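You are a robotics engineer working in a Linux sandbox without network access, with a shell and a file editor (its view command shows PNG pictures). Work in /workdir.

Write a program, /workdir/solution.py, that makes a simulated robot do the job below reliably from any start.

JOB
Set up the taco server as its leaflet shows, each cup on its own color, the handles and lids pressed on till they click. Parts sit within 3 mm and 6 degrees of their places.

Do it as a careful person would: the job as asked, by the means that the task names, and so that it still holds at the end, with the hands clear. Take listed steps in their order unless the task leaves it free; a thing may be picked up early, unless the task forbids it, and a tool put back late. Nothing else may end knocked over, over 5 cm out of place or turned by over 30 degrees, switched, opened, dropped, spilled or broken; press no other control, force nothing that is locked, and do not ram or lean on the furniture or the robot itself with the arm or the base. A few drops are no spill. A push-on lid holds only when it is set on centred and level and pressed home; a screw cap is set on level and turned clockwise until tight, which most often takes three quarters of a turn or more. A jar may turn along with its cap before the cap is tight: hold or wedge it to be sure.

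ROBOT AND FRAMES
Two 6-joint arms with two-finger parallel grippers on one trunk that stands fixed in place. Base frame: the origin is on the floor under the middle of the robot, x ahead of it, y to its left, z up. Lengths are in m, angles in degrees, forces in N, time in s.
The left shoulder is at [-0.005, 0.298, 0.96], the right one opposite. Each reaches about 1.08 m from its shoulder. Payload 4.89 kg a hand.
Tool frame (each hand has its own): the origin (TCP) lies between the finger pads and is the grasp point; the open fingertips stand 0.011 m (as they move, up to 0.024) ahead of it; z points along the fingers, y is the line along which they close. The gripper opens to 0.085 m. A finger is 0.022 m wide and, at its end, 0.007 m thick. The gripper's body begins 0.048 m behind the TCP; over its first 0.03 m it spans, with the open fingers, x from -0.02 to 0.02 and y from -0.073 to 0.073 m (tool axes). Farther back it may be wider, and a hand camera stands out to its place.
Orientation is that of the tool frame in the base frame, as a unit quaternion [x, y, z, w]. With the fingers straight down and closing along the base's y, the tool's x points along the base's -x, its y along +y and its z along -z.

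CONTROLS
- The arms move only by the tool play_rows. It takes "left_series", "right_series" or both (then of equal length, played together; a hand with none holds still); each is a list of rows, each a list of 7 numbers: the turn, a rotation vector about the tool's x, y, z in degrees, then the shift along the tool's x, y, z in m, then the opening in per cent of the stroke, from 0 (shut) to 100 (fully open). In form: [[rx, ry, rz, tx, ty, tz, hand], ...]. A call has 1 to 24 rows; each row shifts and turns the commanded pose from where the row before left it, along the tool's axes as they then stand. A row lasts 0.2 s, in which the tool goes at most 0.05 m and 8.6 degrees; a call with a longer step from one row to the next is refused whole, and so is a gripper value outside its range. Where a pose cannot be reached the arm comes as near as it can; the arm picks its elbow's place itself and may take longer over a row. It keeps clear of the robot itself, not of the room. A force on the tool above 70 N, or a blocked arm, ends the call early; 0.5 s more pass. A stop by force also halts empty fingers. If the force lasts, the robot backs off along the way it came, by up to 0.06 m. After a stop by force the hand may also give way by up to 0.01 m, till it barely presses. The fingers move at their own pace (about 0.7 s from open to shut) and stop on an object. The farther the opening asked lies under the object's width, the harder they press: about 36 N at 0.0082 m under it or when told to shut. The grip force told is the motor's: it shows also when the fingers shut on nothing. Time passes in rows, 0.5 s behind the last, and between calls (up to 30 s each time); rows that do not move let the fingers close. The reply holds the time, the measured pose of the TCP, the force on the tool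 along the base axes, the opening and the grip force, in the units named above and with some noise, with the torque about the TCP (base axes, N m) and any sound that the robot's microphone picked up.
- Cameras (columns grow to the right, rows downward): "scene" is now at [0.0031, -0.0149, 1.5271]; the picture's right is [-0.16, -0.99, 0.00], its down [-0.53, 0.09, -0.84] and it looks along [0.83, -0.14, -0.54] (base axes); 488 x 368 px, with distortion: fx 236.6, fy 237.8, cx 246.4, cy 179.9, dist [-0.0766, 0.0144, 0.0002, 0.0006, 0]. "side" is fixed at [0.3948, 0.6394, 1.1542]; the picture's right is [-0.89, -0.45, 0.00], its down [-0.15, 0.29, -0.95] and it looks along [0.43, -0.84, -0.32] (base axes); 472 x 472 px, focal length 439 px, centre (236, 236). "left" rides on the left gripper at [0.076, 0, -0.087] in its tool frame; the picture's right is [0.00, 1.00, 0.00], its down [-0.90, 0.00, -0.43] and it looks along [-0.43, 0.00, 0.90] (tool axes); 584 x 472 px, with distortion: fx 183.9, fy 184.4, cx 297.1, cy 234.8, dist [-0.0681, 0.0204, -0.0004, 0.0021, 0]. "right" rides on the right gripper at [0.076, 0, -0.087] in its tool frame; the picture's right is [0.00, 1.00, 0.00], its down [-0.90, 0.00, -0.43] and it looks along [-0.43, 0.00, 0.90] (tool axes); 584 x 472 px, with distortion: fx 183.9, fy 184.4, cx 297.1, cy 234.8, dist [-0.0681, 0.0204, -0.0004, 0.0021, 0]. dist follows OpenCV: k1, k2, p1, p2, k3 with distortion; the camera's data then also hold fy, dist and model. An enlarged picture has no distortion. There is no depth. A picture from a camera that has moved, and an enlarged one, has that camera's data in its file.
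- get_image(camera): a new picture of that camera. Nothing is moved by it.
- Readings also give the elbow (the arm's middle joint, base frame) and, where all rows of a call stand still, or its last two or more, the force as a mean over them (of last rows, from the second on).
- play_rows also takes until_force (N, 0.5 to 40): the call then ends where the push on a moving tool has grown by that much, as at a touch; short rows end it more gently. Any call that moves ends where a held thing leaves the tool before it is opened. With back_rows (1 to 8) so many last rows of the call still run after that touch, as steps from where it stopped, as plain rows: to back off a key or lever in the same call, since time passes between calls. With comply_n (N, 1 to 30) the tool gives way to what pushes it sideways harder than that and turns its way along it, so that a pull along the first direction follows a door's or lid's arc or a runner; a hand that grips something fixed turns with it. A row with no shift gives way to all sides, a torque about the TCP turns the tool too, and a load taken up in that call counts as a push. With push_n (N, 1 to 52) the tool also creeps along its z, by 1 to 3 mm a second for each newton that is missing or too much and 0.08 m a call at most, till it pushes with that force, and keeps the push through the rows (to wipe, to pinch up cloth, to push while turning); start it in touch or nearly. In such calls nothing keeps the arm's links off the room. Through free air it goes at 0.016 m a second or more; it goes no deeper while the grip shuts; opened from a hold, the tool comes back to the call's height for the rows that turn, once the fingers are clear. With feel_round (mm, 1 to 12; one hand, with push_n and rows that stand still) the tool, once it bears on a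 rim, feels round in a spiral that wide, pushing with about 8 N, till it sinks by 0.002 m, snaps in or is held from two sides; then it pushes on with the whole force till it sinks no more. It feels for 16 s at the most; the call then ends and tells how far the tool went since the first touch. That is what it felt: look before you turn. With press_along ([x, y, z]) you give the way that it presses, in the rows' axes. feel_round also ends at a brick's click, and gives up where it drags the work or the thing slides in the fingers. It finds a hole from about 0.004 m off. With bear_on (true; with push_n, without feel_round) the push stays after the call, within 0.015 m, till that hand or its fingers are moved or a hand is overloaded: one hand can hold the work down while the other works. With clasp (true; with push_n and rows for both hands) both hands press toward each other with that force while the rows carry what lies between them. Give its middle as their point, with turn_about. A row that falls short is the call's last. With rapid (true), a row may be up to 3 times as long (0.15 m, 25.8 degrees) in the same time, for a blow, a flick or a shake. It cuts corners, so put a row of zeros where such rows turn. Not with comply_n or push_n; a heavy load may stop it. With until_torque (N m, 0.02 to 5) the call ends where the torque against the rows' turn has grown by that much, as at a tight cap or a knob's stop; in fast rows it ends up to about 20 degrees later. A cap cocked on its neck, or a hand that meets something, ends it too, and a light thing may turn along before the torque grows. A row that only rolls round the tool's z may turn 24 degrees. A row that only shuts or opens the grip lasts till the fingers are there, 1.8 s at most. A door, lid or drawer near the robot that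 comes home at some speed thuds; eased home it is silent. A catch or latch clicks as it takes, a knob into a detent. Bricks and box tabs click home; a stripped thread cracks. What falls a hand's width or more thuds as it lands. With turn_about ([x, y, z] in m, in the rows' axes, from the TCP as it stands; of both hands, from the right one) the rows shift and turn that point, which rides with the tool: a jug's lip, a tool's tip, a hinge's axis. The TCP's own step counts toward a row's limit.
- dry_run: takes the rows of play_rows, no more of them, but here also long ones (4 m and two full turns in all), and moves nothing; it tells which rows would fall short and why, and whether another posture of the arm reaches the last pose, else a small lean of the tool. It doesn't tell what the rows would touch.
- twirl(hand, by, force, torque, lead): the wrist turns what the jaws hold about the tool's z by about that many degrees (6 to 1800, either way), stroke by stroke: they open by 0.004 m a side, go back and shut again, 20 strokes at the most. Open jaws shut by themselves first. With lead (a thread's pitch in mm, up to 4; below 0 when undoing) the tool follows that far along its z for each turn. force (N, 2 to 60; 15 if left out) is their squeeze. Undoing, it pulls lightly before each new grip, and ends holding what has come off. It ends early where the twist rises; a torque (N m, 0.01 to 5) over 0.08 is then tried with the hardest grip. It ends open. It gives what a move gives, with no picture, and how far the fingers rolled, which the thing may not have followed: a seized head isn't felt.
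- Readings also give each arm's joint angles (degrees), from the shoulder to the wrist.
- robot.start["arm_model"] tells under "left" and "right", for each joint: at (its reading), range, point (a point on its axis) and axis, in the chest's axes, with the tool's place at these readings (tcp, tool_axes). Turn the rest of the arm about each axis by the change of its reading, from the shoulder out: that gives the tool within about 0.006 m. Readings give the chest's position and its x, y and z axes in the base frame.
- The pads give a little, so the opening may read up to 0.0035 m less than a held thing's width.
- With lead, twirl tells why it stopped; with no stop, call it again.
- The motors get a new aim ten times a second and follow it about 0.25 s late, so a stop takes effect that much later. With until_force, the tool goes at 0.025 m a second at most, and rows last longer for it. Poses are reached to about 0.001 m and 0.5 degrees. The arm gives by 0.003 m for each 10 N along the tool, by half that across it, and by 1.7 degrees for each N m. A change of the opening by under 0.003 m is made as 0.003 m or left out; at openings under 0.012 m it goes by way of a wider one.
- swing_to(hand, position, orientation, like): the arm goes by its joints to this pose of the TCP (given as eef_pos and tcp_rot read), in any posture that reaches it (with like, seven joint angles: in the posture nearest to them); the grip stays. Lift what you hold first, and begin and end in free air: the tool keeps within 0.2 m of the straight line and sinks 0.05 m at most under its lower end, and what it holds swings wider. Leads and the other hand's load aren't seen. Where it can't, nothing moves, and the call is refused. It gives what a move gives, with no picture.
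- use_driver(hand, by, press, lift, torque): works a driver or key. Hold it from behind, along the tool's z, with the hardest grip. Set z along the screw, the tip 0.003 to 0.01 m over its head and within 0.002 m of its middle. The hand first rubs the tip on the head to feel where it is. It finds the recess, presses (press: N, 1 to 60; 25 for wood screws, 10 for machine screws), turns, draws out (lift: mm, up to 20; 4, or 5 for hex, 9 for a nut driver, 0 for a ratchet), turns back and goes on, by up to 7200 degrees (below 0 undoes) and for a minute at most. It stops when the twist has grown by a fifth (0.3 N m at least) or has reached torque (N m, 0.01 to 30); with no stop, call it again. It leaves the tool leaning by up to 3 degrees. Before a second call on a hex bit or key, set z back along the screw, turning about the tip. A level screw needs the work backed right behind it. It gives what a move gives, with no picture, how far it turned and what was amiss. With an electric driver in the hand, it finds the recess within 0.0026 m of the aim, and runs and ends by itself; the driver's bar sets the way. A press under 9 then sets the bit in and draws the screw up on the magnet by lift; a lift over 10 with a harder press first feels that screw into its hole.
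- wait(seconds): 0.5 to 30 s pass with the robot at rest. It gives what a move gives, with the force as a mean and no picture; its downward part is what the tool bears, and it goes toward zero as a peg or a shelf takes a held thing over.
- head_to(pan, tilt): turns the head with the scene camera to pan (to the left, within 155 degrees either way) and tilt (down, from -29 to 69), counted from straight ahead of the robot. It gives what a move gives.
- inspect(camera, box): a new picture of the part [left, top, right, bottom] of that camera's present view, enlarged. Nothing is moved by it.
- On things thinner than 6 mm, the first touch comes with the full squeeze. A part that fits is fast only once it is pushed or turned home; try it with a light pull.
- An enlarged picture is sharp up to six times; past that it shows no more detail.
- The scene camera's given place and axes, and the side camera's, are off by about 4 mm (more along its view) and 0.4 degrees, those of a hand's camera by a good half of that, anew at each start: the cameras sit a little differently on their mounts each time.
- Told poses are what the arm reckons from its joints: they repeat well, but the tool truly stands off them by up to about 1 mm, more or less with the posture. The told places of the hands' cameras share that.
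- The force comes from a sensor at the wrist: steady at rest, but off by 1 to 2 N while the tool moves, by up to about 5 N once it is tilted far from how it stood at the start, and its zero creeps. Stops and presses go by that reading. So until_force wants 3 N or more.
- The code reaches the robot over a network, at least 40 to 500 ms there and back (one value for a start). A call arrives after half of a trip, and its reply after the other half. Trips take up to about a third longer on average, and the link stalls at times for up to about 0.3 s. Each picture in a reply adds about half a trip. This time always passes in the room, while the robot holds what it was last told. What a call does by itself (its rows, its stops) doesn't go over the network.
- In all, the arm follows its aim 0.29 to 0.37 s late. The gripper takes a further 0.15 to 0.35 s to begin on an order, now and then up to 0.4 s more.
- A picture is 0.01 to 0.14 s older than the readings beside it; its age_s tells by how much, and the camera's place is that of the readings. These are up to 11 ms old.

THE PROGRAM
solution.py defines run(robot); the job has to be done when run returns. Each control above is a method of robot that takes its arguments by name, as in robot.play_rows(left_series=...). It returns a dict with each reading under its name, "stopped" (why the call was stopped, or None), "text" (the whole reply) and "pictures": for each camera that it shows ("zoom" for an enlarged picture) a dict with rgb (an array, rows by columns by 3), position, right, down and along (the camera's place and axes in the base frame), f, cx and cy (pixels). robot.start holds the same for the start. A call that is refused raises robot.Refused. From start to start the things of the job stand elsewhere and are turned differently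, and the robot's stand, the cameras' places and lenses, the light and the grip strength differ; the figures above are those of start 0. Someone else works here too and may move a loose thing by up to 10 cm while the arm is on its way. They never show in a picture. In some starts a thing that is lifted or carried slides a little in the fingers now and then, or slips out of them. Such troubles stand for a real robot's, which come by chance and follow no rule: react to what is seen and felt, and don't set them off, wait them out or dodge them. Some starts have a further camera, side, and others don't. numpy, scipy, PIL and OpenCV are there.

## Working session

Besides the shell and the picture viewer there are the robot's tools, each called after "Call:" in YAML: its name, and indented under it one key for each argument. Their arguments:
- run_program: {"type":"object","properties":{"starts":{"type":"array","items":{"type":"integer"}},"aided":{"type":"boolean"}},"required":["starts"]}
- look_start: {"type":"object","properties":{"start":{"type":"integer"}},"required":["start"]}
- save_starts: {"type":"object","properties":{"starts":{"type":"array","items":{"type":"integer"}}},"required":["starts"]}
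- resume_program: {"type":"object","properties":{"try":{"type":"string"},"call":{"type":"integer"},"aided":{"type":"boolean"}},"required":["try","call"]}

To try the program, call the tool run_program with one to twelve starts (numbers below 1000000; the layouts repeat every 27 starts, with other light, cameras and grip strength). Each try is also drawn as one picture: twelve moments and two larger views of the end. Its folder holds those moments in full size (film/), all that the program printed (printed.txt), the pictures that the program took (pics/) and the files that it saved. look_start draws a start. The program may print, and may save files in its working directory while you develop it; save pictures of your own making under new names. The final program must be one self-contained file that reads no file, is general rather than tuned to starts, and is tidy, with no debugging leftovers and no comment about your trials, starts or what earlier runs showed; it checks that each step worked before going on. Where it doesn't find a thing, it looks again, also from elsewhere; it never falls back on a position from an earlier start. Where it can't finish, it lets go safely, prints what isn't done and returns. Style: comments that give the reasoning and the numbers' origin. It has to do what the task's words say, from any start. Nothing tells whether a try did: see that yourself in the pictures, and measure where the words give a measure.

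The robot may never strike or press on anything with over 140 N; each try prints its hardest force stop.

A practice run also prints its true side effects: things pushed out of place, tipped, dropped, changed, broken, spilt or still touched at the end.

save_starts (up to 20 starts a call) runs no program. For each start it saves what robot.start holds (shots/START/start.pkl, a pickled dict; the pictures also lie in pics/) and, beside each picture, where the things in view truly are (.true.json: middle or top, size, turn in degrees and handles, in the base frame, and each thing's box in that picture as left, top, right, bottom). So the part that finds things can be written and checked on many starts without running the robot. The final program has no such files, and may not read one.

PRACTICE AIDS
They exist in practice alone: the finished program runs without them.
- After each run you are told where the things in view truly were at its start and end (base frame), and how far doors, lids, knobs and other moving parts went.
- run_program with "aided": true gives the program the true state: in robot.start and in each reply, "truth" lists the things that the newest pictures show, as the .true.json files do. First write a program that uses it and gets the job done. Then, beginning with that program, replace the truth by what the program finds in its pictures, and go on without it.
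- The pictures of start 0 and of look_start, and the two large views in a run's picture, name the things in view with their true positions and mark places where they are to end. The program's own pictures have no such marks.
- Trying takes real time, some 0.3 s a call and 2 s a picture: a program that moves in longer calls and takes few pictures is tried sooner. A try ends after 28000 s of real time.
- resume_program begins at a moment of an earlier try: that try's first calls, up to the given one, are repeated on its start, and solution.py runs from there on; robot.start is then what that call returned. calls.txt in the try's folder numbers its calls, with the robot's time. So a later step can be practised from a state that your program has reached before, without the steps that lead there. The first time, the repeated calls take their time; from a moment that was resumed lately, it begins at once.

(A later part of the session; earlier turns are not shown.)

```bash
cd /workdir && cat src/c_vision.py src/d_search.py
```

```text
# --------------------------------------------------------------------------
# Pictures, and fitting wire models to them
# --------------------------------------------------------------------------

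def camera_pose(picture):
    pose = frame(picture['position'], picture['right'], picture['down'], picture['along'])
    return motion(six_of(pose))


def ray_share(eye, points, pose, boxes, margin=0.0):
    """At what share of the way from the eye to each point does the sight meet one of the boxes?"""
    back = inv(pose)
    eye = carry(back, eye)
    rays = (carry(back, points) - eye)[:, None] + 1e-12
    boxes = np.asarray(boxes)
    near, far = (boxes[:, 0] - margin - eye) / rays, (boxes[:, 1] + margin - eye) / rays
    enter, leave = np.minimum(near, far).max(-1), np.maximum(near, far).min(-1)
    return np.where((0 < enter) & (enter < leave), enter, np.inf).min(-1)


class View:
    """An enlarged picture (it has no distortion) and its camera's pose."""

    DIRECTIONS = 16
    BLOCK = 5  # pixels

    def __init__(self, picture, pose, screens=()):
        self.rgb = np.asarray(picture['rgb'], np.float32)
        self.f = picture['f']
        # Array indices count from the first pixel's middle, cx and cy from its corner.
        self.centre = np.array([picture['cx'], picture['cy']]) - 0.5
        self.size = np.array(self.rgb.shape[1::-1])
        self.pose = pose
        self.screens = list(screens)  # (pose, boxes) of the robot's own parts
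        self.unblock()

    @property
    def eye(self):
        return place_of(self.pose)

    def pixels(self, points):
        return self.flatten(carry(inv(self.pose), points))

    def flatten(self, local):
        return self.centre + self.f * local[..., :2] / np.maximum(local[..., 2:], 1e-6)

    def contains(self, pixels):
        return ((pixels > 2) & (pixels < self.size - 3)).all(-1)

    def index(self, pixels):
        whole = np.rint(np.clip(pixels, 0, self.size - 1)).astype(int)
        return whole[..., 1], whole[..., 0]

    def hides(self, points, screens=()):
        shares = [ray_share(self.eye, points, *screen, 1 * MM) for screen in self.screens]
        shares += [ray_share(self.eye, points, *screen, -0.5 * MM) for screen in screens]
        return np.min(shares, 0, initial=np.inf) < 1

    def block(self, screens, margin=0.0):
        """Note boxes that block the sight, for the quick test of many points."""
        rows, columns = [(np.arange(count) + 0.5) * self.BLOCK for count in self.depth.shape]
        flat = (lattice(rows, columns)[:, ::-1] - self.centre) / self.f
        ahead = carry(self.pose, np.c_[flat, np.ones(len(flat))])
        for pose, boxes in screens:
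            pixels = self.pixels(carry(pose, corners_of(boxes)))
            if (pixels.max(0) > 0).all() and (pixels.min(0) < self.size).all():
                depth = ray_share(self.eye, ahead, pose, boxes, margin)
                self.depth = np.minimum(self.depth, depth.reshape(self.depth.shape))

    def unblock(self):
        self.depth = np.full(self.size[::-1] // self.BLOCK + 1, np.inf)  # of what blocks the sight
        self.block(self.screens, 2 * MM)

    def spot(self, local):
        """Which points, given in the camera's frame, are in sight, and their array indices."""
        pixels = self.flatten(local)
        rows, columns = self.index(pixels)
        free = local[..., 2] < self.depth[rows // self.BLOCK, columns // self.BLOCK] + 3 * MM
        return self.contains(pixels) & free, (rows, columns)

    @cached_property
    def slopes(self):
        """The colour gradient across and down the picture, in levels a pixel."""
        smooth = cv2.GaussianBlur(self.rgb, (0, 0), 0.7)
        return [cv2.Sobel(smooth, cv2.CV_32F, *order) / 8 for order in ((1, 0), (0, 1))]

    @cached_property
    def least_edge(self):
        """The gradient that stands out from this picture's grain and from the wood's figure."""
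        grain = np.median(np.hypot(*map(norm, self.slopes))[::3, ::3])
        return max(2.2 * grain, 0.03 * np.median(self.rgb[::3, ::3].max(-1)))

    @cached_property
    def edge_distance(self):
        """For each direction of the gradient, every pixel's distance from such an edge."""
        across, down = self.slopes
        edges = cv2.Canny((16 * across).astype(np.int16), (16 * down).astype(np.int16),
                          10 * self.least_edge, 18 * self.least_edge, L2gradient=True) > 0
        strength = np.hypot(norm(across), norm(down))
        edges &= strength > 0.4 * ndimage.maximum_filter(strength, 5)
        angle = 0.5 * np.arctan2(2 * dot(across, down), dot(across, across) - dot(down, down))
        angle += np.pi * (across.sum(-1) * np.cos(angle) + down.sum(-1) * np.sin(angle) < 0)
        sector = 2 * np.pi / self.DIRECTIONS
        maps = []
        for k in range(self.DIRECTIONS):
            others = np.ones(edges.shape, np.uint8)
            others[edges] = np.cos(angle[edges] - k * sector) < np.cos(sector)
            maps.append(cv2.distanceTransform(others, cv2.DIST_L2, 3).clip(0, 255).astype(np.uint8))
        return np.array(maps)

    @cached_property
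    def colours(self):
        """Masks of the kit's colours, wide enough to hold under any cast of the light."""
        red, green, blue = cv2.GaussianBlur(self.rgb, (0, 0), 1.0).transpose(2, 0, 1) + 4
        value = np.maximum(np.maximum(red, green), blue)
        warmth = (red - blue) / (red + blue)
        table = (warmth < -0.09) & (blue > green) & (green > red)
        level = np.median(value[table]) if table.mean() > 0.03 else np.median(value)
        table &= value > 0.45 * level
        black = (value < 0.75 * level) & (np.abs(warmth) < 0.2) & (green < 0.56 * (red + blue))
        return {
            'table': table,
            'not table': ~table,
            'black': black,
            'not black': ~black,
            'white': (red > 0.7 * level) & (np.abs(warmth) < 0.13),
            'steel': np.abs(warmth) < 0.1,
            'red': (red > 1.6 * green) & (green - blue < 0.3 * (red - green)),
            'green': (green > 0.95 * red) & (green > 1.25 * blue),
            'wood': (warmth > 0.04) & (green > 0.62 * red) & (green > blue) & (green < 1.05 * red),
            'corn': (warmth > 0.2) & (green > 0.55 * red) & (green - blue > 0.7 * (red - green)),
        }

    def edges_near(self, pixels, normals, darker, reach):
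        """Search along each normal. Gives the offsets of edges, and how sure each is (0 to 1)."""
        steps = np.arange(-reach - 1, reach + 2)
        grid = (pixels[:, None] + steps[:, None] * normals[:, None]).astype(np.float32)
        across, down = [cv2.remap(slope, grid, None, cv2.INTER_CUBIC) for slope in self.slopes]
        cos, sin = normals.T[..., None, None]
        along = across * cos + down * sin
        strength, askew = norm(along), norm(down * cos - across * sin)
        # Sharpening leaves weak echoes beside a strong edge.
        rival = ndimage.maximum_filter1d(strength, 7, axis=1) + 1e-6
        # A shadow's rim is a broad slope: only what rises above its surroundings counts.
        sharp = np.maximum(strength - 1.5 * ndimage.grey_opening(strength, (1, 9)), 0)
        sure = sharp ** 4 / (sharp ** 4 + self.least_edge ** 4)
        sure *= np.minimum(2 * strength / rival, 1) ** 2 * (askew < 0.6 * strength)
        sure *= along.sum(-1) * darker[:, None] <= 0
        before, here, after = strength[:, :-2], strength[:, 1:-1], strength[:, 2:]
        peak = (here > before) & (here >= after)
        between = 0.5 * (after - before) / np.maximum(2 * here - before - after, 1e-6)
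        return steps[1:-1] + between * peak, sure[:, 1:-1] * peak


def outline(wire, local):
    """A wire model as a camera sees it, for its pose (or poses) in the camera's frame.

    Gives the edge points, the normals of the planes through the eye that touch
    the part there, and whether each sample faces the camera.
    """
    centre, tangent = carry(local, wire[:, :3]), swing(local, wire[:, 3:6])
    side = np.cross(tangent, unit(centre))
    first, second = [dot(swing(local, wire[:, i:i + 3]), centre) <= 0 for i in (6, 9)]
    facing = (first | second) & ~(first & second & (wire[:, 13] > 0)) & (norm(side) > 0.3)
    side = unit(side)
    return centre + wire[:, 12:13] * side, side, facing


class Trace:
    """The edges that one view shows near a wire model at a given pose."""

    def __init__(self, shape, pose, view, reach, screens=()):
        local = inv(view.pose) @ pose
        points, side, shown = outline(shape.wire, local)
        pixels = view.flatten(points)
        shown &= view.contains(pixels)
        world = carry(view.pose, points)
        # The boxes are square where the part is round: only their cores hide its own edges.
        cores = [box.mean(0) + (box - box.mean(0)) * 0.68 for box in shape.solids]
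        shown &= ~view.hides(world, screens) & (ray_share(view.eye, world, pose, cores) > 1)
        self.view, self.shown = view, shown
        self.points = carry(inv(local), points[shown])
        self.pixels, self.normals = pixels[shown], unit(side[shown, :2])
        self.scale = view.f / max(carry(local, shape.middle)[2], 0.05)  # pixels a metre
        self.offsets = self.sure = np.zeros((0, 1))
        if shown.any():
            self.offsets, self.sure = view.edges_near(
                self.pixels, self.normals, shape.wire[shown, 14], int(reach * self.scale) + 3)

    def displacement(self, pose):
        """How far each sample moves along its normal, in pixels, with the part at pose."""
        return dot(self.view.pixels(carry(pose, self.points)) - self.pixels, self.normals)

    def pull(self, now, blur):
        """The edge that draws each sample, its weight, and how well the sample sits on it.

        An edge counts less the farther off it lies; blur (m) sets how fast.
        """
        spread = max(blur * self.scale, 0.8)
        votes = self.sure * np.exp(-0.5 * ((self.offsets - now[:, None]) / spread) ** 2)
        total = votes.sum(1)
        goal = (votes * self.offsets).sum(1) / np.maximum(total, 1e-9)
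        return goal, np.sqrt(total / (total + 0.25)) / spread, votes.max(1)


class Fit:
    """A wire model's pose, fitted to the edges in some views.

    slack holds six tolerances (three shifts, three turns) about the expected pose,
    along the given axes; a tiny one keeps that motion out of the fit. The edges
    draw the model first from afar (reach), then only from close by.
    """

    FINE = 0.4 * MM

    def __init__(self, shape, pose, views, slack, axes=None, reach=3 * MM, screens=(),
                 expected=None):
        expected = pose if expected is None else expected
        pivot = shift(carry(expected, shape.middle)) if axes is None else axes
        rest, slack = inv(pivot) @ expected, np.asarray(slack, float)
        six = six_of(inv(pivot) @ pose @ inv(rest))
        probes = np.vstack([np.zeros(6), np.diag([1e-5] * 3 + [1e-2] * 3)])
        for blur in [*np.geomspace(reach, self.FINE, 4), self.FINE]:
            traces = [Trace(shape, pose, view, 2.5 * blur, screens) for view in views]
            for _ in range(4):
                # Neighbouring samples err alike, so the expectation weighs three times.
                rows, gaps = [np.diag(3 / slack)], [-3 * six / slack]
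                poses = pivot @ motion(six + probes) @ rest
                for trace in traces:
                    moved = trace.displacement(poses)
                    goal, weight, _ = trace.pull(moved[0], blur)
                    rows.append((moved[1:] - moved[0]).T / probes.sum(0) * weight[:, None])
                    gaps.append((goal - moved[0]) * weight)
                six = six + np.linalg.lstsq(np.vstack(rows), np.concatenate(gaps), rcond=None)[0]
            pose = pivot @ motion(six) @ rest
        self.shape, self.pose, self.traces = shape, pose, traces
        self.hits = [trace.pull(trace.displacement(pose), 1.5 * self.FINE)[2] for trace in traces]
        self.seen = sum(map(len, self.hits))
        # The share of the visible samples that lie on an edge; a handful proves nothing.
        self.score = sum(map(np.sum, self.hits)) / max(self.seen, 20)


def mount_error(views, base):
    """How a hand's camera truly sits, from its views of the base in several postures.

    Only the true mount puts the base at one and the same place in all of them.
    Gives the correction to the camera's told pose, and the base's pose.
    """
    fits = [Fit(BASE, base, [view], [0.01] * 3 + [2] * 3, reach=5 * MM) for view in views]
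    fits = [fit for fit in fits if fit.score > 0.5]
    if len(fits) < len(views) - 1:
        raise Setback('the base is not clear in the pictures')
    pulls = [fit.traces[0].pull(fit.traces[0].displacement(fit.pose), Fit.FINE) for fit in fits]

    def misfit(values):
        error, pose = motion(values[:6]), base @ motion(values[6:])
        gaps = [values[:6] / ([3 * MM] * 3 + [0.3] * 3), pose[2, :2] / 2e-4]
        for fit, (goal, weight, _) in zip(fits, pulls):
            told = fit.traces[0].view.pose
            gaps.append((fit.traces[0].displacement(told @ inv(told @ error) @ pose) - goal) * weight / 3)
        return np.concatenate(gaps)

    values = least_squares(misfit, np.zeros(12), x_scale=([MM] * 3 + [0.2] * 3) * 2).x
    return motion(values[:6]), base @ motion(values[6:])


# --------------------------------------------------------------------------
# Finding parts in pictures
# --------------------------------------------------------------------------

def colour_share(colour, points, views):
    """For each of many sets of points, the share that has the colour where it is in sight."""
    right, seen = np.zeros((2, len(points)))
    middles = points.mean(1)
    for view in views:
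        near = view.contains(view.pixels(middles))
        if near.any():
            shown, index = view.spot(carry(inv(view.pose), points[near].reshape(-1, 3)))
            seen[near] += shown.reshape(near.sum(), -1).mean(1)
            right[near] += (shown & view.colours[colour][index]).reshape(near.sum(), -1).mean(1)
    # What is barely in sight is not confirmed.
    return right / np.maximum(seen, 0.7 * min(len(views), 2))


def colour_match(shape, poses, views):
    """For each of many poses, how well the views confirm the part's colours, from 0 to 1."""
    shares = [colour_share(colour, carry(poses, points), views)
              for colour, points in shape.patches.items()]
    return np.prod(shares, 0) ** (1 / len(shares))


def edge_match(shape, poses, views, tolerance, samples=60):
    """For each of many poses, the share of the wire model that lies near a matching edge."""
    wire = shape.wire[np.linspace(0, len(shape.wire) - 1, samples).astype(int)]
    hits, seen = np.zeros((2, len(poses)))
    middles = carry(poses, shape.middle)
    for view in views:
        near = view.contains(view.pixels(middles))
        if not near.any():
            continue
        points, side, facing = outline(wire, inv(view.pose) @ poses[near])
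        shown, index = view.spot(points)
        shown &= facing
        sector = np.rint(heading(side) / 360 * View.DIRECTIONS).astype(int)
        rising, falling = [view.edge_distance[((sector + k) % View.DIRECTIONS, *index)]
                           for k in (0, View.DIRECTIONS // 2)]
        distance = np.minimum(np.where(wire[:, 14] > 0, 255, rising),
                              np.where(wire[:, 14] < 0, 255, falling))
        spread = np.maximum(tolerance * view.f / np.maximum(points[..., 2], 0.01), 1)
        hits[near] += (shown * np.exp(-0.5 * (distance / spread) ** 2)).sum(-1)
        seen[near] += shown.sum(-1)
    # A pose is not borne out by hiding most of the part.
    return hits / (seen + 0.2 * samples)


def home_in(shape, poses, views, spread, axes=None, tries=400):
    """The best match near some poses, by ever narrower scatters round the best so far.

    spread holds six widths (three shifts, three turns) along the given axes.
    """
    chance = np.random.default_rng(0)
    axes = shift(carry(poses[0], shape.middle)) if axes is None else axes
    spread = np.asarray(spread, float)
    width = max(spread[:3].max(), np.radians(spread[3:].max()) * shape.radius)
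    for share in (1, 0.6, 0.35, 0.2):
        scatter = axes @ motion(chance.normal(size=(tries, 6)) * spread * share) @ inv(axes)
        poses = np.concatenate([poses, scatter @ poses[chance.integers(len(poses), size=tries)]])
        match = edge_match(shape, poses, views, max(0.5 * width * share, 0.8 * MM))
        poses = poses[np.argsort(-match)[:tries // 40]]
    return poses[0]


def best_fit(shape, pose, views, spread, slack, screens, axes=None):
    """Fit a part at the expected pose and, in case it has shifted, at the best match near it."""
    for view in views:
        view.unblock()
        view.block(screens)
    expected = Fit(shape, pose, views, slack, axes, 1.5 * MM, screens)
    found = home_in(shape, pose[None], views, spread, axes)
    if shape.round_about is not None:  # no picture tells its turn about its own axis
        axis = np.eye(3)[shape.round_about]
        found = moved_to(turn_onto(swing(pose, axis), swing(found, axis)) @ pose, place_of(found))
    shifted = Fit(shape, found, views, np.maximum(spread, slack), axes, 1.5 * MM, screens, pose)
    # A free fit always gains a little by chance.
    return shifted if shifted.score > expected.score + 0.12 else expected


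def slid_home(shape, pose, views):
    """A long part's sides match wherever it lies along them: find where its ends match too."""
    length = np.eye(3)[np.argmax(np.diff(shape.bounds, axis=0)[0, :2])]
    poses = pose @ shift(span(0.5 * shape.radius, 0.5 * MM)[:, None] * length)
    return poses[np.argmax(edge_match(shape, poses, views, 1 * MM, len(shape.wire)))]


def distinct(poses, shape, count):
    """The first few of the poses, leaving out those close to an earlier one."""
    ends = carry(poses, corners_of([shape.bounds]) if shape.round_about != 2 else [shape.middle])
    chosen, left = [], np.ones(len(poses), bool)
    while left.any() and len(chosen) < count:
        chosen.append(np.argmax(left))
        apart = norm(ends[:, :, None] - ends[chosen[-1]]).min(-1).max(-1)
        left &= apart > max(14 * MM, 0.2 * shape.radius)
    return poses[chosen]


def sunk_share(points, others, margin=-1 * MM):
    """For each set of points, the share that lies inside the boxes of other parts."""
    inside = np.zeros(points.shape[:-1], bool)
    for pose, boxes in others:
        local = carry(inv(pose), points.reshape(-1, 3)).reshape(points.shape)
        for low, high in boxes:
            inside |= ((local > low - margin) & (local < high + margin)).all(-1)
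    return inside.mean(-1)


def ranked(shape, poses, views, tolerance, samples, kept):
    """So many of the poses as match best in colours and edges, the best first."""
    match = np.zeros(len(poses))
    for batch in np.array_split(np.arange(len(poses)), len(poses) // 10000 + 1):  # to save memory
        colours = colour_match(shape, poses[batch], views)
        batch, colours = batch[colours > 0.6], colours[colours > 0.6]
        match[batch] = colours * edge_match(shape, poses[batch], views, tolerance, samples)
    return poses[np.argsort(-match)[:min(kept, np.count_nonzero(match))]]


def candidates(shape, rests, views, places, others, tolerance):
    """Poses in which the part may be resting at one of the places, the likeliest first."""
    yaws = np.arange(0, 360 / len(shape.alike) / len(shape.twins) if len(rests) == 1 else 360,
                     min(np.degrees(2.5 * tolerance / shape.radius), 20))
    yaws = yaws[:1] if shape.round_about == 2 and len(rests) == 1 else yaws
    colour, (anchor, *_) = next(iter(shape.patches.items()))
    poses = []
    for rest in rests:
        over = carry(rest, anchor)
        seeds = places + over * Z
        seeds = seeds[colour_share(colour, seeds[:, None], views) > 0.55]
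        seeds = seeds[sunk_share(seeds[:, None], others) == 0]
        seeds = shift(np.random.default_rng(0).permutation(seeds)[:250000 // len(yaws)])
        poses.append((seeds[:, None] @ turn(Z, yaws) @ shift(-over) @ rest).reshape(-1, 4, 4))
    poses = np.concatenate(poses)
    for samples, kept in ((20, 3000), (70, 1000)):
        poses = ranked(shape, poses, views, tolerance, samples, kept)
    return poses[sunk_share(carry(poses, shape.wire[::4, :3]), others) < 0.2]


def free_fit(shape, pose, views, screens, slack=(3 * MM, 3 * MM, 3 * MM, 6, 6, 6)):
    """Fit a part either way round. It counts for less without its colours, or if mostly hidden."""
    fit = max((Fit(shape, pose @ twin, views, slack, reach=2 * MM, screens=screens)
               for twin in shape.twins), key=lambda fit: fit.score)
    in_sight = np.any([trace.shown for trace in fit.traces], 0).mean()
    fit.score *= colour_match(shape, fit.pose[None], views)[0] * min(in_sight / 0.5, 1)
    return fit


def find(shape, views, places, count, others=(), hints=(), tumbled=False):
    """Fits of such parts, resting at some of the places or as hinted, the clearest first.

    others holds the poses and boxes of the parts that are known already.
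    """
    tolerance = max(3 * MM, 0.03 * shape.radius)  # about half the step between the poses tried
    rests = shape.rests + shape.tumbles * tumbled
    poses = distinct(candidates(shape, rests, views, places, others, tolerance), shape, 2 * count + 8)
    spread = [tolerance, tolerance, 0, 0, 0, np.degrees(tolerance / shape.radius)]
    slack = [tolerance, tolerance, 0.3 * MM, 0.5, 0.5, 5]
    fits = []
    for i, pose in enumerate([*hints, *poses]):
        near = [view for view in views if view.contains(view.pixels(carry(pose, shape.middle)))]
        pose = home_in(shape, pose[None], near, spread, tries=160) if i >= len(hints) else pose
        fit = Fit(shape, pose, near, slack, reach=0.6 * tolerance, screens=others)
        if fit.score < 0.2:
            continue
        fit = free_fit(shape, slid_home(shape, fit.pose, near), near, others, slack)
        fit.score *= 1.4 if i < len(hints) else 1
        fits.append(fit)
    found = []
    for fit in sorted(fits, key=lambda fit: -fit.score):
        taken = [(other.pose, [shape.bounds]) for other in found]
        if sunk_share(carry(fit.pose, shape.wire[:, :3]), taken, shape.elbow_room) < 0.25:
            found.append(fit)
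    return found


def landings(shape, last, floor, scatter, chance, count=200000):
    """Poses at random in which a part may have landed that fell from the last pose.

    Most often it stays upright or tips over one of its own axes, on the table or on the base.
    """
    def any_of(choices):
        return np.array(choices)[chance.integers(len(choices), size=count)]

    tipped = last @ turn(any_of([X, Y, Y]), chance.normal(0, any_of([0, 60, 60, 60])))
    resting = turn(Z, chance.uniform(0, 360, count)) @ any_of(shape.rests + shape.tumbles)
    poses = np.where(any_of([0, 1])[:, None, None], tipped, resting)
    poses = turn(chance.normal(size=(count, 3)), any_of([3, 10, 40])) @ poses
    middles = carry(last, shape.middle) + chance.normal(0, scatter * any_of([0.3, 1, 1]), (3, count)).T
    middles[:, 2] = floor + any_of([0] * 8 + [BASE_THICK] * 8 + [*range(0, 60, 5)]) * MM
    middles[:, 2] -= (poses[:, 2, :3] @ (shape.wire[::4, :3] - shape.middle).T).min(1)
    return moved_to(poses, middles - swing(poses, shape.middle))


def find_anyhow(shape, views, last, floor, scatter, screens, solids):
    """Fits of a part that has fallen, and may lie or lean in any way outside the solids.

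    A crowd of poses breeds its best matches; each kind of pose gets one place in it.
    """
    chance = np.random.default_rng(0)
    poses = np.concatenate([[last], landings(shape, last, floor, scatter, chance)])
    half, axes = shape.bounds[1] - shape.middle, np.eye(3)
    spread = np.r_[[0.7] * 3, np.degrees(1 / norm(np.cross(axes, half)))]
    if shape.round_about is not None:
        axes = np.outer((1, -1), axes[shape.round_about])
    marks = shape.middle + half * axes
    for step, kept in zip(np.geomspace(6 * MM, 1 * MM, 8), np.geomspace(600, 40, 8).astype(int)):
        poses = ranked(shape, poses, views, step, 40, 8 * kept)
        poses = poses[sunk_share(carry(poses, shape.wire[::2, :3]), solids, 1 * MM) < 0.4]
        kinds = np.rint(carry(poses, marks) / (2 * step)).reshape(len(poses), marks.size)
        best = poses[np.sort(np.unique(kinds, axis=0, return_index=True)[1])[:kept]]
        changes = motion(chance.normal(size=(30, kept, 6)) * spread * step)[:, :len(best)]
        poses = np.concatenate([best, *(best @ shift(shape.middle) @ changes @ shift(-shape.middle))])
    return [free_fit(shape, pose, views, screens) for pose in [*best[:3], *distinct(best, shape, 8)]]
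```

```bash
cd /workdir && cat src/e_arm.py src/f_room.py
```

```text
# --------------------------------------------------------------------------
# The robot
# --------------------------------------------------------------------------

STROKE = 85.3 * MM
PAD_HALF_WIDTH = 11 * MM
ROW_SHIFT, ROW_TURN, ROWS_A_CALL = 0.04, 8.0, 24  # a little under what play_rows allows


def tip_ahead(opening):
    """How far the fingertips stand ahead of the TCP: they swing on links 57 mm long."""
    return np.sqrt(0.057 ** 2 - (opening / 2 - 0.006) ** 2) - 0.0325


def hand_boxes(opening):
    """Boxes round the gripper in the tool's frame, as measured in pictures of it."""
    tip, half = tip_ahead(opening) / MM, opening / 2 / MM
    boxes = [((-19, -48 - 0.7 * half, tip - 75), (19, 48 + 0.7 * half, tip - 60)),  # links
             ((-20, -64 - 0.3 * half, -100), (20, 64 + 0.3 * half, tip - 75)),
             ((-38, -38, -220), (38, 38, -90)),    # body
             ((-56, -17, -126), (-30, 17, -80)),   # the box on its back
             ((84, -17, -125), (100, 17, -82)),    # camera
             ((38, -17, -125), (84, 17, -91))]
    for side in (1, -1):
        for wide, inner, outer, back, front in ((11, 0, 6.5, 38, 0),      # pad
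                                                (7.5, 6.5, 13.5, 45, 7),  # its carrier
                                                (14, 0, 32, 60, 42)):     # knuckle
            low, high = sorted((side * (half + inner), side * (half + outer)))
            boxes.append(((-wide, low, tip - back), (wide, high, tip - front)))
    return np.array(boxes) * MM


def between(start, end, step=ROW_SHIFT, long_way=False):
    """Poses from start (left out) to end, at most one row apart.

    The turn about the vertical is made on its own, so that what is held stays upright.
    """
    change = end[:3, :3] @ start[:3, :3].T
    yaw = np.degrees(np.arctan2(change[1, 0] - change[0, 1], change[0, 0] + change[1, 1]))
    rest = six_of(turn(Z, -yaw) @ end @ inv(start))[3:]
    yaw -= long_way * np.copysign(360, yaw)
    way = place_of(end) - place_of(start)
    count = int(max(norm(way) / step, np.hypot(yaw, norm(rest)) / ROW_TURN)) + 1
    share = np.arange(1, count + 1) / count
    return moved_to(turn(Z, yaw * share) @ turn(rest, share) @ start,
                    place_of(start) + share[:, None] * way)


class Camera:
    """A camera's lens and place, so as to ask for the enlarged picture of some points."""

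    SHARPEST = 6  # an enlarged picture gains no detail past this

    def __init__(self, rig, name, arm=None):
        self.rig, self.name, self.arm = rig, name, arm
        self.lens = rig.robot.start['pictures'][name]
        self.size = np.array(self.lens['rgb'].shape[1::-1])
        self.mount = inv(self.carrier) @ camera_pose(self.lens)
        self.error = np.eye(4)  # from its told pose to its true one
        self.trued = False

    @property
    def carrier(self):
        return self.arm.pose if self.arm else np.eye(4)

    def view(self, points):
        lens = self.lens
        local = carry(inv(self.carrier @ self.mount @ self.error), points)
        flat = np.clip(local[:, :2] / np.maximum(local[:, 2:], 0.01), -2, 2)
        k1, k2 = lens.get('dist', (0, 0))[:2]
        square = dot(flat, flat)[:, None]
        pixels = (lens['cx'], lens['cy']) + lens['f'] * flat * (1 + square * (k1 + k2 * square))
        low, high = np.clip([pixels.min(0), pixels.max(0)], 0, self.size)
        half = max(((high - low) / self.size).max(), 1 / self.SHARPEST) * self.size / 2
        middle = np.clip((low + high) / 2, half, self.size - half)
        box = [int(round(v)) for v in (*(middle - half), *(middle + half))]
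        picture = self.rig.robot.inspect(camera=self.name, box=box)['pictures']['zoom']
        return View(picture, camera_pose(picture) @ self.error, self.rig.screens())


class Arm:
    """One arm with its gripper and its camera."""

    LEAST_ELBOW = 9    # nearer to full stretch the arm follows its rows badly
    WRIST_RANGE = 173  # its stop is at 175

    def __init__(self, rig, side):
        self.rig, self.side = rig, side
        model = rig.robot.start['arm_model'][side]
        joints = np.array(model['point']) + rig.readings['chest position']
        across, tool = unit(model['axis'][1]), unit(model['axis'][6])
        self.root = joints[0]
        self.upper = norm(np.cross(joints[3] - joints[1], across))
        self.fore = norm(np.cross(joints[4] - joints[3], across))
        # The upper arm, the forearm and the hand each swing in a plane of their own.
        self.planes = (joints[[1, 3, 5]] - self.root) @ across
        to_tcp = np.array(model['tcp']) - model['point'][5]
        self.wrist_link, self.hand_length = norm(np.cross(to_tcp, tool)), abs(to_tcp @ tool)
        self.aim, self.opening = self.pose, self.width  # as last asked for
        self.camera = Camera(rig, side, self)
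        # The part in the hand, its pose in the tool's frame, and its width between the pads.
        self.held = self.hold = self.held_width = None

    def reading(self, name):
        return self.rig.readings[f'{self.side}_{name}']

    @property
    def pose(self):
        pose = shift(self.reading('eef_pos'))
        pose[:3, :3] = Rotation.from_quat(self.reading('tcp_rot')).as_matrix()
        return pose

    @property
    def width(self):
        return self.reading('width')

    @property
    def is_holding(self):
        """Empty jaws press only when they are shut; at rest the force reads under 0.4 N."""
        return self.width > 2 * MM and self.reading('gripper_force') > 0.7

    def posture(self, poses):
        """The arm, elbow up, for tool poses: its links, its wrist's roll, and its strain.

        A link is a capsule: two ends and a radius. The strain grows toward the
        joints' limits and is infinite where the arm does not get there.
        """
        tcp, along = place_of(poses), poses[..., :3, 2]
        hand = tcp - self.hand_length * along
        away = hand - self.root
        distance = np.maximum(norm(away[..., :2]), 0.15)
        bearing = np.radians(heading(away)) - np.arcsin(self.planes[2] / distance)
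        out = np.stack([np.cos(bearing), np.sin(bearing), 0 * bearing], -1)
        across = np.cross(Z, out)
        link = unit(np.cross(along, across))
        middle = hand - self.wrist_link * link
        wrist = middle + (self.planes[1] - self.planes[2]) * across
        far, high = dot(wrist - self.root, out), (wrist - self.root)[..., 2]
        stretch = np.hypot(far, high)
        bend = (stretch ** 2 - self.upper ** 2 - self.fore ** 2) / (2 * self.upper * self.fore)
        rise = np.arctan2(high, far) + np.arccos(np.clip(
            (stretch ** 2 + self.upper ** 2 - self.fore ** 2) / (2 * stretch * self.upper), -1, 1))
        upper = self.upper * (np.cos(rise)[..., None] * out + np.sin(rise)[..., None] * Z)
        shoulder = self.root + self.planes[0] * across
        elbow = self.root + self.planes[1] * across + upper
        back = -poses[..., :3, 0]
        roll = np.degrees(np.arctan2(dot(np.cross(link, back), along), dot(link, back)))
        to_spare = np.minimum(np.degrees(np.arccos(np.clip(bend, -1, 1))) - self.LEAST_ELBOW,
                              self.WRIST_RANGE - np.abs(roll))
        reached = (to_spare > 0) & (far > 0.1) & (np.abs(dot(along, across)) < 0.9)
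        links = [(shoulder, shoulder + upper, 0.07), (shoulder + upper, elbow, 0.07),
                 (elbow, wrist, 0.05), (wrist + 0.02 * unit(wrist - middle), middle, 0.045),
                 (middle - 0.02 * link, hand, 0.045), (hand - 0.02 * along, tcp - 0.17 * along, 0.04)]
        return links, roll, np.where(reached, np.maximum(25 - to_spare, 0) ** 2 / 15, np.inf)

    def spheres(self, poses):
        """Centres and radii of spheres that cover the arm from its elbow on."""
        links = self.posture(poses)[0][1:]
        centres = [a + share * (b - a) for a, b, _ in links for share in (0, 0.25, 0.5, 0.75, 1)]
        return np.stack(centres, -2), np.repeat([link[2] for link in links], 5)

    def screens(self):
        """The arm as boxes that hide things from the cameras."""
        screens = [(self.pose, hand_boxes(self.width))]
        for a, b, radius in self.posture(self.pose)[0]:
            box = np.outer((-0.72, 0.72), [radius] * 3) + [0 * Z, norm(b - a) * Z]
            screens.append((shift(a) @ turn_onto(Z + 1e-6 * X, b - a), [box]))
        return screens

    def play(self, steps, **options):
        """Play steps of six numbers (shift, turn). Gives the reason of a stop, if any."""
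        hand = float(np.clip(100 * self.opening / STROKE, 0, 100))
        rows = [[*map(float, step[3:]), *map(float, step[:3]), hand] for step in steps]
        for first in range(0, len(rows), ROWS_A_CALL):
            series = {f'{self.side}_series': rows[first:first + ROWS_A_CALL]}
            stopped = self.rig.note(self.rig.robot.play_rows(**series, **options))
            if stopped:
                return stopped
        return None

    def follow(self, poses, settle=1, **options):
        """Go through the poses, a row for each."""
        path = [self.aim, *poses]
        steps = [six_of(inv(a) @ b) for a, b in zip(path, path[1:])]
        stopped = self.play(steps + [np.zeros(6)] * settle, **options)
        # Rows go on from the commanded pose, which the tool misses by half a millimetre at
        # random. Only a stop, giving way or falling short puts that pose where the tool is.
        miss = six_of(inv(path[-1]) @ self.pose)
        gave_way = stopped or 'push_n' in options or norm(miss[:3]) > 3 * MM
        self.aim = path[-1] @ motion(miss * (1 if gave_way else 0.25))
        return stopped

    def move(self, pose, step=0.02, **options):
        return self.follow(between(self.aim, pose, step), **options)

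    def nudge(self, way, step=0.02, **options):
        return self.move(shift(way) @ self.aim, step, **options)

    def push(self, way, force, seconds=1.0, **options):
        """Creep along a direction till the tool pushes with that force."""
        along = [float(v) for v in swing(inv(self.pose), way)]
        return self.follow([], int(seconds / 0.2), push_n=force, press_along=along, **options)

    def jaws(self, opening):
        self.opening = opening
        return self.play([np.zeros(6)])

    def pinch_lightly(self, width, doubt):
        """Close on a brittle thing a little farther each time, till it is held with about 2 N.

        That takes 0.3 to 0.8 mm of squeeze, and half a millimetre more may crack it.
        """
        opening, firm = width + doubt, 0
        # The first firm touch may only have turned the thing square.
        while firm < 2 and opening > width - 1.2 * MM - doubt:
            self.jaws(opening + 3.5 * MM)  # the jaws make no smaller steps
            self.jaws(opening)
            firm += self.reading('gripper_force') > 1.8
            opening -= 0.085 * MM if firm else 0.17 * MM


class Rig:
    """The robot with its newest readings."""

    def __init__(self, robot):
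        self.robot = robot
        self.readings = dict(robot.start)
        self.clicked = False  # has a snap fit been heard since this was last reset?
        self.arms = [Arm(self, 'right'), Arm(self, 'left')]
        self.head = Camera(self, 'scene')

    def note(self, reply):
        self.readings.update(reply)
        self.clicked |= 'snap' in str(reply.get('heard'))
        return reply.get('stopped')

    def screens(self):
        return [screen for arm in self.arms for screen in arm.screens()]

    def other(self, arm):
        return self.arms[arm is self.arms[0]]

    def face(self, point):
        """Turn the head to a point."""
        way = point - place_of(self.head.mount)
        tilt = np.clip(90 - angle_between(way, -Z), 0, 68)
        self.note(self.robot.head_to(pan=float(heading(way)), tilt=float(tilt)))
        self.head.mount = camera_pose(self.robot.get_image(camera='scene')['pictures']['scene'])


# --------------------------------------------------------------------------
# The table, what stands on it, and ways through it
# --------------------------------------------------------------------------

CELL = 4 * MM


def skin(shape):
    """Points on a part's surface, each with a radius, for keeping clear of it."""
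    radii = np.abs(shape.wire[:, 12])
    points = [np.c_[shape.wire[:, :3], radii][radii < 6 * MM]]
    step = max(6 * MM, shape.radius / 25)
    for low, high in shape.solids:
        grid = lattice(*[np.linspace(a, b, int((b - a) / step) + 2) for a, b in zip(low, high)])
        grid = grid[(grid[:, 2] == high[2]) | (grid[:, 0] == low[0])]  # its top and its front
        if shape.round_about == 2:
            grid = grid[norm(grid[:, :2]) <= high[0]]
        points.append(np.c_[grid, np.zeros(len(grid))])
    return np.vstack(points)


def gap_to(cloud, pose, boxes, enough):
    """The least distance from boxes at a pose to the cloud, or enough if it is more."""
    local = carry(inv(pose), cloud[:, :3])
    reach = enough + cloud[:, 3:]
    near = ((local > boxes[:, 0].min(0) - reach) & (local < boxes[:, 1].max(0) + reach)).all(1)
    if not near.any():
        return enough
    beyond = np.maximum(boxes[:, 0] - local[near, None], local[near, None] - boxes[:, 1])
    distance = norm(np.maximum(beyond, 0)) + np.minimum(beyond.max(-1), 0)
    return min(enough, (distance.min(1) - cloud[near, 3]).min())


class Part:
    """One part of the kit and where it was last seen."""

    def __init__(self, shape, pose):
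        self.shape, self.pose = shape, pose
        self.skin = skin(shape)
        self.seated = False
        self.astray = False  # has it fallen, so that it may lie or lean in any way?

    @property
    def middle(self):
        return carry(self.pose, self.shape.middle)

    def cloud(self):
        return np.c_[carry(self.pose, self.skin[:, :3]), self.skin[:, 3] - self.shape.give * self.seated]

    def surround(self, margin):
        """The corners of a box round the part, for aiming a camera."""
        return carry(self.pose, corners_of([self.shape.bounds + [[-margin], [margin]]]))


class Room:
    """The table top as a grid of cells, the parts on it, and the walls along its far edges."""

    GRID_X, GRID_Y = np.arange(0.3, 1.5, CELL), np.arange(-1.2, 0.9, CELL)
    HOLDER_HEIGHT = 30 * MM  # the dividers' stand and the shells' rack are no higher
    POST_HEIGHT = 0.22       # a strange thing may carry posts that are too thin to be mapped
    LINK_DISC = cv2.getStructuringElement(cv2.MORPH_ELLIPSE, (29, 29))  # a link's width, in cells

    def __init__(self, rig):
        self.rig = rig
        self.height = 0.74  # a usual table, until the base on it is measured
        self.base, self.parts = None, []
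        self.walls = []  # (a point on it, its normal into the room)
        self.front = np.eye(4)  # the pose of the table's front edge
        self.clutter = np.zeros((0, 4))
        self.roof = np.zeros((len(self.GRID_X), len(self.GRID_Y)))  # the arms' links stay over it
        self.top = self.bare = self.low = self.strange = self.roof > 0

    @property
    def cells(self):
        return lattice(self.GRID_X, self.GRID_Y, [self.height]).reshape(*self.top.shape, 3)

    def cell_of(self, points):
        """The indices of the cells under some points."""
        steps = np.rint((points[..., :2] - (self.GRID_X[0], self.GRID_Y[0])) / CELL).astype(int)
        return tuple(np.moveaxis(np.clip(steps, 0, np.array(self.top.shape) - 1), -1, 0))

    def find_edges(self, view):
        """Outline the table. Its back and its right end are taken for walls."""
        shown, index = view.spot(carry(inv(view.pose), self.cells))
        table = ndimage.binary_opening(shown & view.colours['table'][index], iterations=4)
        labels, _ = ndimage.label(table)
        sizes = np.bincount(labels[table])
        table &= sizes[labels] > 0.1 * sizes.max()
        corners = cv2.boxPoints(cv2.minAreaRect(self.cells[table][:, :2].astype(np.float32)))
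        corners = np.c_[corners, np.zeros(4)]
        sides = [((a + b) / 2, unit(corners.mean(0) - (a + b) / 2))
                 for a, b in zip(corners, np.roll(corners, 1, 0))]
        self.top = np.all([(self.cells - point) @ normal > 0 for point, normal in sides], 0)
        *self.walls, (point, normal) = [max(sides, key=lambda side: side[1] @ way) for way in (Y, -X, X)]
        self.put_front(point, normal)

    def put_front(self, point, normal):
        self.front = shift((*point[:2], self.height)) @ turn(Z, heading(normal))
        self.top = self.top & ((self.cells - place_of(self.front)) @ normal > 0)

    def find_clutter(self, views):
        """Map all that is no known part. Space is empty where a view shows the table through it."""
        def sightings(points):
            empty, filled = np.zeros((2, *points.shape[:-1]), bool)
            for view in views:
                shown, index = view.spot(carry(inv(view.pose), points))
                table = ndimage.binary_opening(view.colours['table'])[index]
                empty, filled = empty | (shown & table), filled | shown
            return empty, filled & ~empty

        self.bare, covered = sightings(self.cells)
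        self.bare &= self.top
        covered &= ndimage.binary_erosion(self.top, iterations=3)
        covered = ndimage.binary_opening(covered & (self.distance_from(self.parts) > 6 * MM))
        columns = self.cells[:, :, None] + np.arange(0, 0.16, 2 * CELL)[:, None] * Z
        solid = np.zeros(columns.shape[:-1], bool)
        solid[covered] = np.cumprod(~sightings(columns[covered])[0], 1)
        # No view shows the table through the space over a wide holder.
        holders = [part for part in self.parts if part.shape in (BASE, DIVIDER, SHELL)]
        self.low = self.low | (self.distance_from(holders) < 0.1)
        solid &= ~self.low[..., None] | (columns[..., 2] < self.height + self.HOLDER_HEIGHT)
        points = columns[solid & ~ndimage.binary_erosion(solid, border_value=1)]
        self.clutter = np.c_[points, np.full(len(points), CELL)]
        strange = self.top & ~self.bare & ~self.low & (self.distance_from(self.parts) > 0.06)
        self.strange = ndimage.binary_opening(strange, iterations=4)

    def map_roof(self):
        """Note for each cell how high things stand within a link's radius of it."""
        roof, cloud = self.height * self.top + self.POST_HEIGHT * self.strange, self.obstacles()
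        np.maximum.at(roof, self.cell_of(cloud), cloud[:, 2])
        self.roof = cv2.dilate(roof, self.LINK_DISC)

    def distance_from(self, parts):
        """Each cell's distance from the nearest of the parts, seen from above."""
        free = np.ones_like(self.top)
        free[self.cell_of(np.vstack([part.cloud() for part in parts]))] = False
        return ndimage.distance_transform_edt(free) * CELL

    def put_base(self, pose):
        """Note where the base is; what sits on it goes along."""
        change = pose @ inv(self.base.pose)
        for part in self.parts:
            if part is self.base or part.seated:
                part.pose = change @ part.pose

    @property
    def landmark(self):
        """The wire model by which the base is measured."""
        dividers = sum(part.seated and part.shape is DIVIDER for part in self.parts)
        return RACK if dividers == len(SLOTS_X) else BASE

    def is_on_base(self, point):
        return (np.abs(carry(inv(self.base.pose), point)) < BASE.bounds[1])[:2].all()

    def obstacles(self, but=None):
        """Points, each with a radius, on all that stands on the table and along its front edge."""
        apart = [but, *[arm.held for arm in self.rig.arms]]
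        edge = carry(self.front, lattice([0], span(0.8, CELL), [-CELL]))
        return np.vstack([self.clutter, np.c_[edge, np.zeros(len(edge))],
                          *[part.cloud() for part in self.parts if part not in apart]])

    def screens(self, but=None):
        """The boxes that may hide a part. What sits in the base also hides its hole's rim."""
        rim = np.array([[-1], [1]]) * 2 * MM * (but is self.base)
        return [(part.pose, part.shape.solids + rim * (-0.2 if part.shape is DIVIDER else 1))
                for part in self.parts if part is not but]

    def allows(self, arm, poses, mind_other=False, leeway=0.0):
        """Which tool poses does the arm reach with its links clear of the room (and the other arm)?"""
        allowed = np.isfinite(arm.posture(poses)[2])
        centres, radii = arm.spheres(poses)
        hand = carry(poses, corners_of(hand_boxes(STROKE)[:6]))
        allowed = allowed & (centres[..., 2] - radii > self.roof[self.cell_of(centres)] + 0.02 - leeway).all(-1)
        for point, normal in self.walls:
            allowed = allowed & ((centres - point) @ normal > radii + 0.02 - leeway).all(-1)
            allowed = allowed & ((hand - point) @ normal > 0.004 - 0.5 * leeway).all(-1)
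        if mind_other:
            other = self.rig.other(arm)
            theirs = np.vstack([other.spheres(other.pose)[0], place_of(other.pose)])
            ours = np.concatenate([centres, hand], -2)
            allowed = allowed & (norm(ours[..., None, :] - theirs) > 0.13).all((-1, -2))
        return allowed

    def clearance(self, pose, opening, cloud, enough, load=None):
        """The gap round the hand (and its load: a shape and its pose in the hand), up to enough."""
        bodies = [(pose, hand_boxes(opening))]
        if load:
            bodies.append((pose @ load[1], np.array(load[0].solids)))
        corners = np.vstack([carry(at, corners_of(boxes)) for at, boxes in bodies])
        local = carry(inv(self.base.pose), corners)
        over_base = local[(np.abs(local[:, :2]) < BASE.bounds[1, :2]).all(1), 2]
        local = carry(inv(self.front), corners)
        over_table = local[local[:, 0] > -2 * MM, 2] + 1.5 * MM  # the fingertips may graze it
        return min(*[gap_to(cloud, *body, enough) for body in bodies], *over_base, *over_table)

    def raised(self, arm, pose, height):
        """The pose lifted to that height, and drawn toward the shoulder if it has to be."""
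        pose = shift(Z * max(0.0, height - pose[2, 3])) @ pose
        inward = unit((arm.root - place_of(pose)) * (1, 1, 0))
        poses = shift(np.arange(0, 0.1, 0.005)[:, None] * inward) @ pose
        return poses[np.argmax(self.allows(arm, poses))]

    def eased(self, arm, pose):
        """The pose drawn in to the table's front, where the wrist can turn all the way round."""
        poses = moved_to(turn(Z, span(60, 10)) @ pose, (0.68, 0.6 * arm.root[1], pose[2, 3]))
        return poses[np.argmin(np.abs(arm.posture(poses)[1] - 0.8 * arm.posture(pose)[1]))]

    def route(self, arm, goal):
        """The lowest way to the goal that passes everything by 15 mm: up, across and down."""
        self.map_roof()
        start, room, cloud = arm.aim, 0.015, self.obstacles()
        load = arm.held and (arm.held.shape, arm.hold)
        opening = max(arm.width, arm.opening)
        needed = [min(self.clearance(end, opening, cloud, room, load) - 2 * MM, 0.01)
                  for end in (start, goal)]
        for height in max(start[2, 3], goal[2, 3]) + np.arange(0, 0.25, 0.01):
            up, over = self.raised(arm, start, height), self.raised(arm, goal, height)
            for stops, long_way in itertools.product(
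                    ([up, over], [self.eased(arm, up), self.eased(arm, over)]), (False, True)):
                legs = [(start, up, needed[0]), (up, stops[0], room), (*stops, room),
                        (stops[1], over, room), (over, goal, needed[1])]
                legs = [(between(a, b, long_way=long_way and i == 2), gap)
                        for i, (a, b, gap) in enumerate(legs) if i == 0 or not np.allclose(a, b, atol=1e-5)]
                path = np.concatenate([poses for poses, _ in legs])
                # The first leg may be leaving a tight spot.
                if (self.allows(arm, path[len(legs[0][0]) - 1:], mind_other=True, leeway=5 * MM).all()
                        and np.abs(np.diff(arm.posture(path)[1])).max(initial=0) < 90
                        and all(self.clearance(pose, opening, cloud, gap, load) >= gap
                                for poses, gap in legs[::-1] for pose in poses)):
                    # A standing row ends each leg, or the arm would cut the corner.
                    return [pose for poses, _ in legs for pose in (*poses, poses[-1])]
        raise Setback(f'the {arm.side} arm finds no clear way')

    def travel(self, arm, goal):
        stopped = arm.follow(self.route(arm, goal))
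        if stopped or norm(place_of(goal) - place_of(arm.pose)) > 0.01:
            raise Setback(f'the {arm.side} arm did not get there: {stopped}')

    def lookout(self, arm, point, distance, toward=-Z, spins=(0, 45, -45, 90, -90)):
        """A tool pose from which the hand's camera sees a point, as nearly along toward as can be."""
        out = unit((point - arm.root) * (1, 1, 0))
        spin, lean, sway, off_axis = lattice(spins, range(0, 50, 10), (0, 15, -15, 30, -30),
                                             (-15, -5, 5, 15)).T
        poses = (turn(np.cross(out, Z), lean) @ turn(out, sway) @ turn_onto(-Z, toward)
                 @ turn(Z, spin) @ DOWN)
        # The fingers come into the picture 30 degrees off the tool's axis.
        sight = np.einsum('nij,nj->ni', poses[:, :3, :3], swing(turn(-Y, off_axis), Z))
        poses = moved_to(poses, point - distance * sight - swing(poses, place_of(arm.camera.mount)))
        cost = (angle_between(sight, toward) + 0.1 * np.abs(spin - spins[0])
                + 0.2 * (lean + np.abs(sway)) + 0.5 * np.abs(off_axis - 5))
        cost[~self.allows(arm, poses)] = np.inf
        cloud = self.obstacles()
        for i in np.argsort(cost):
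            if np.isfinite(cost[i]) and self.clearance(poses[i], STROKE, cloud, 0.02) >= 0.02:
                return poses[i]
        raise Setback(f'the {arm.side} camera finds no place to look from')
```

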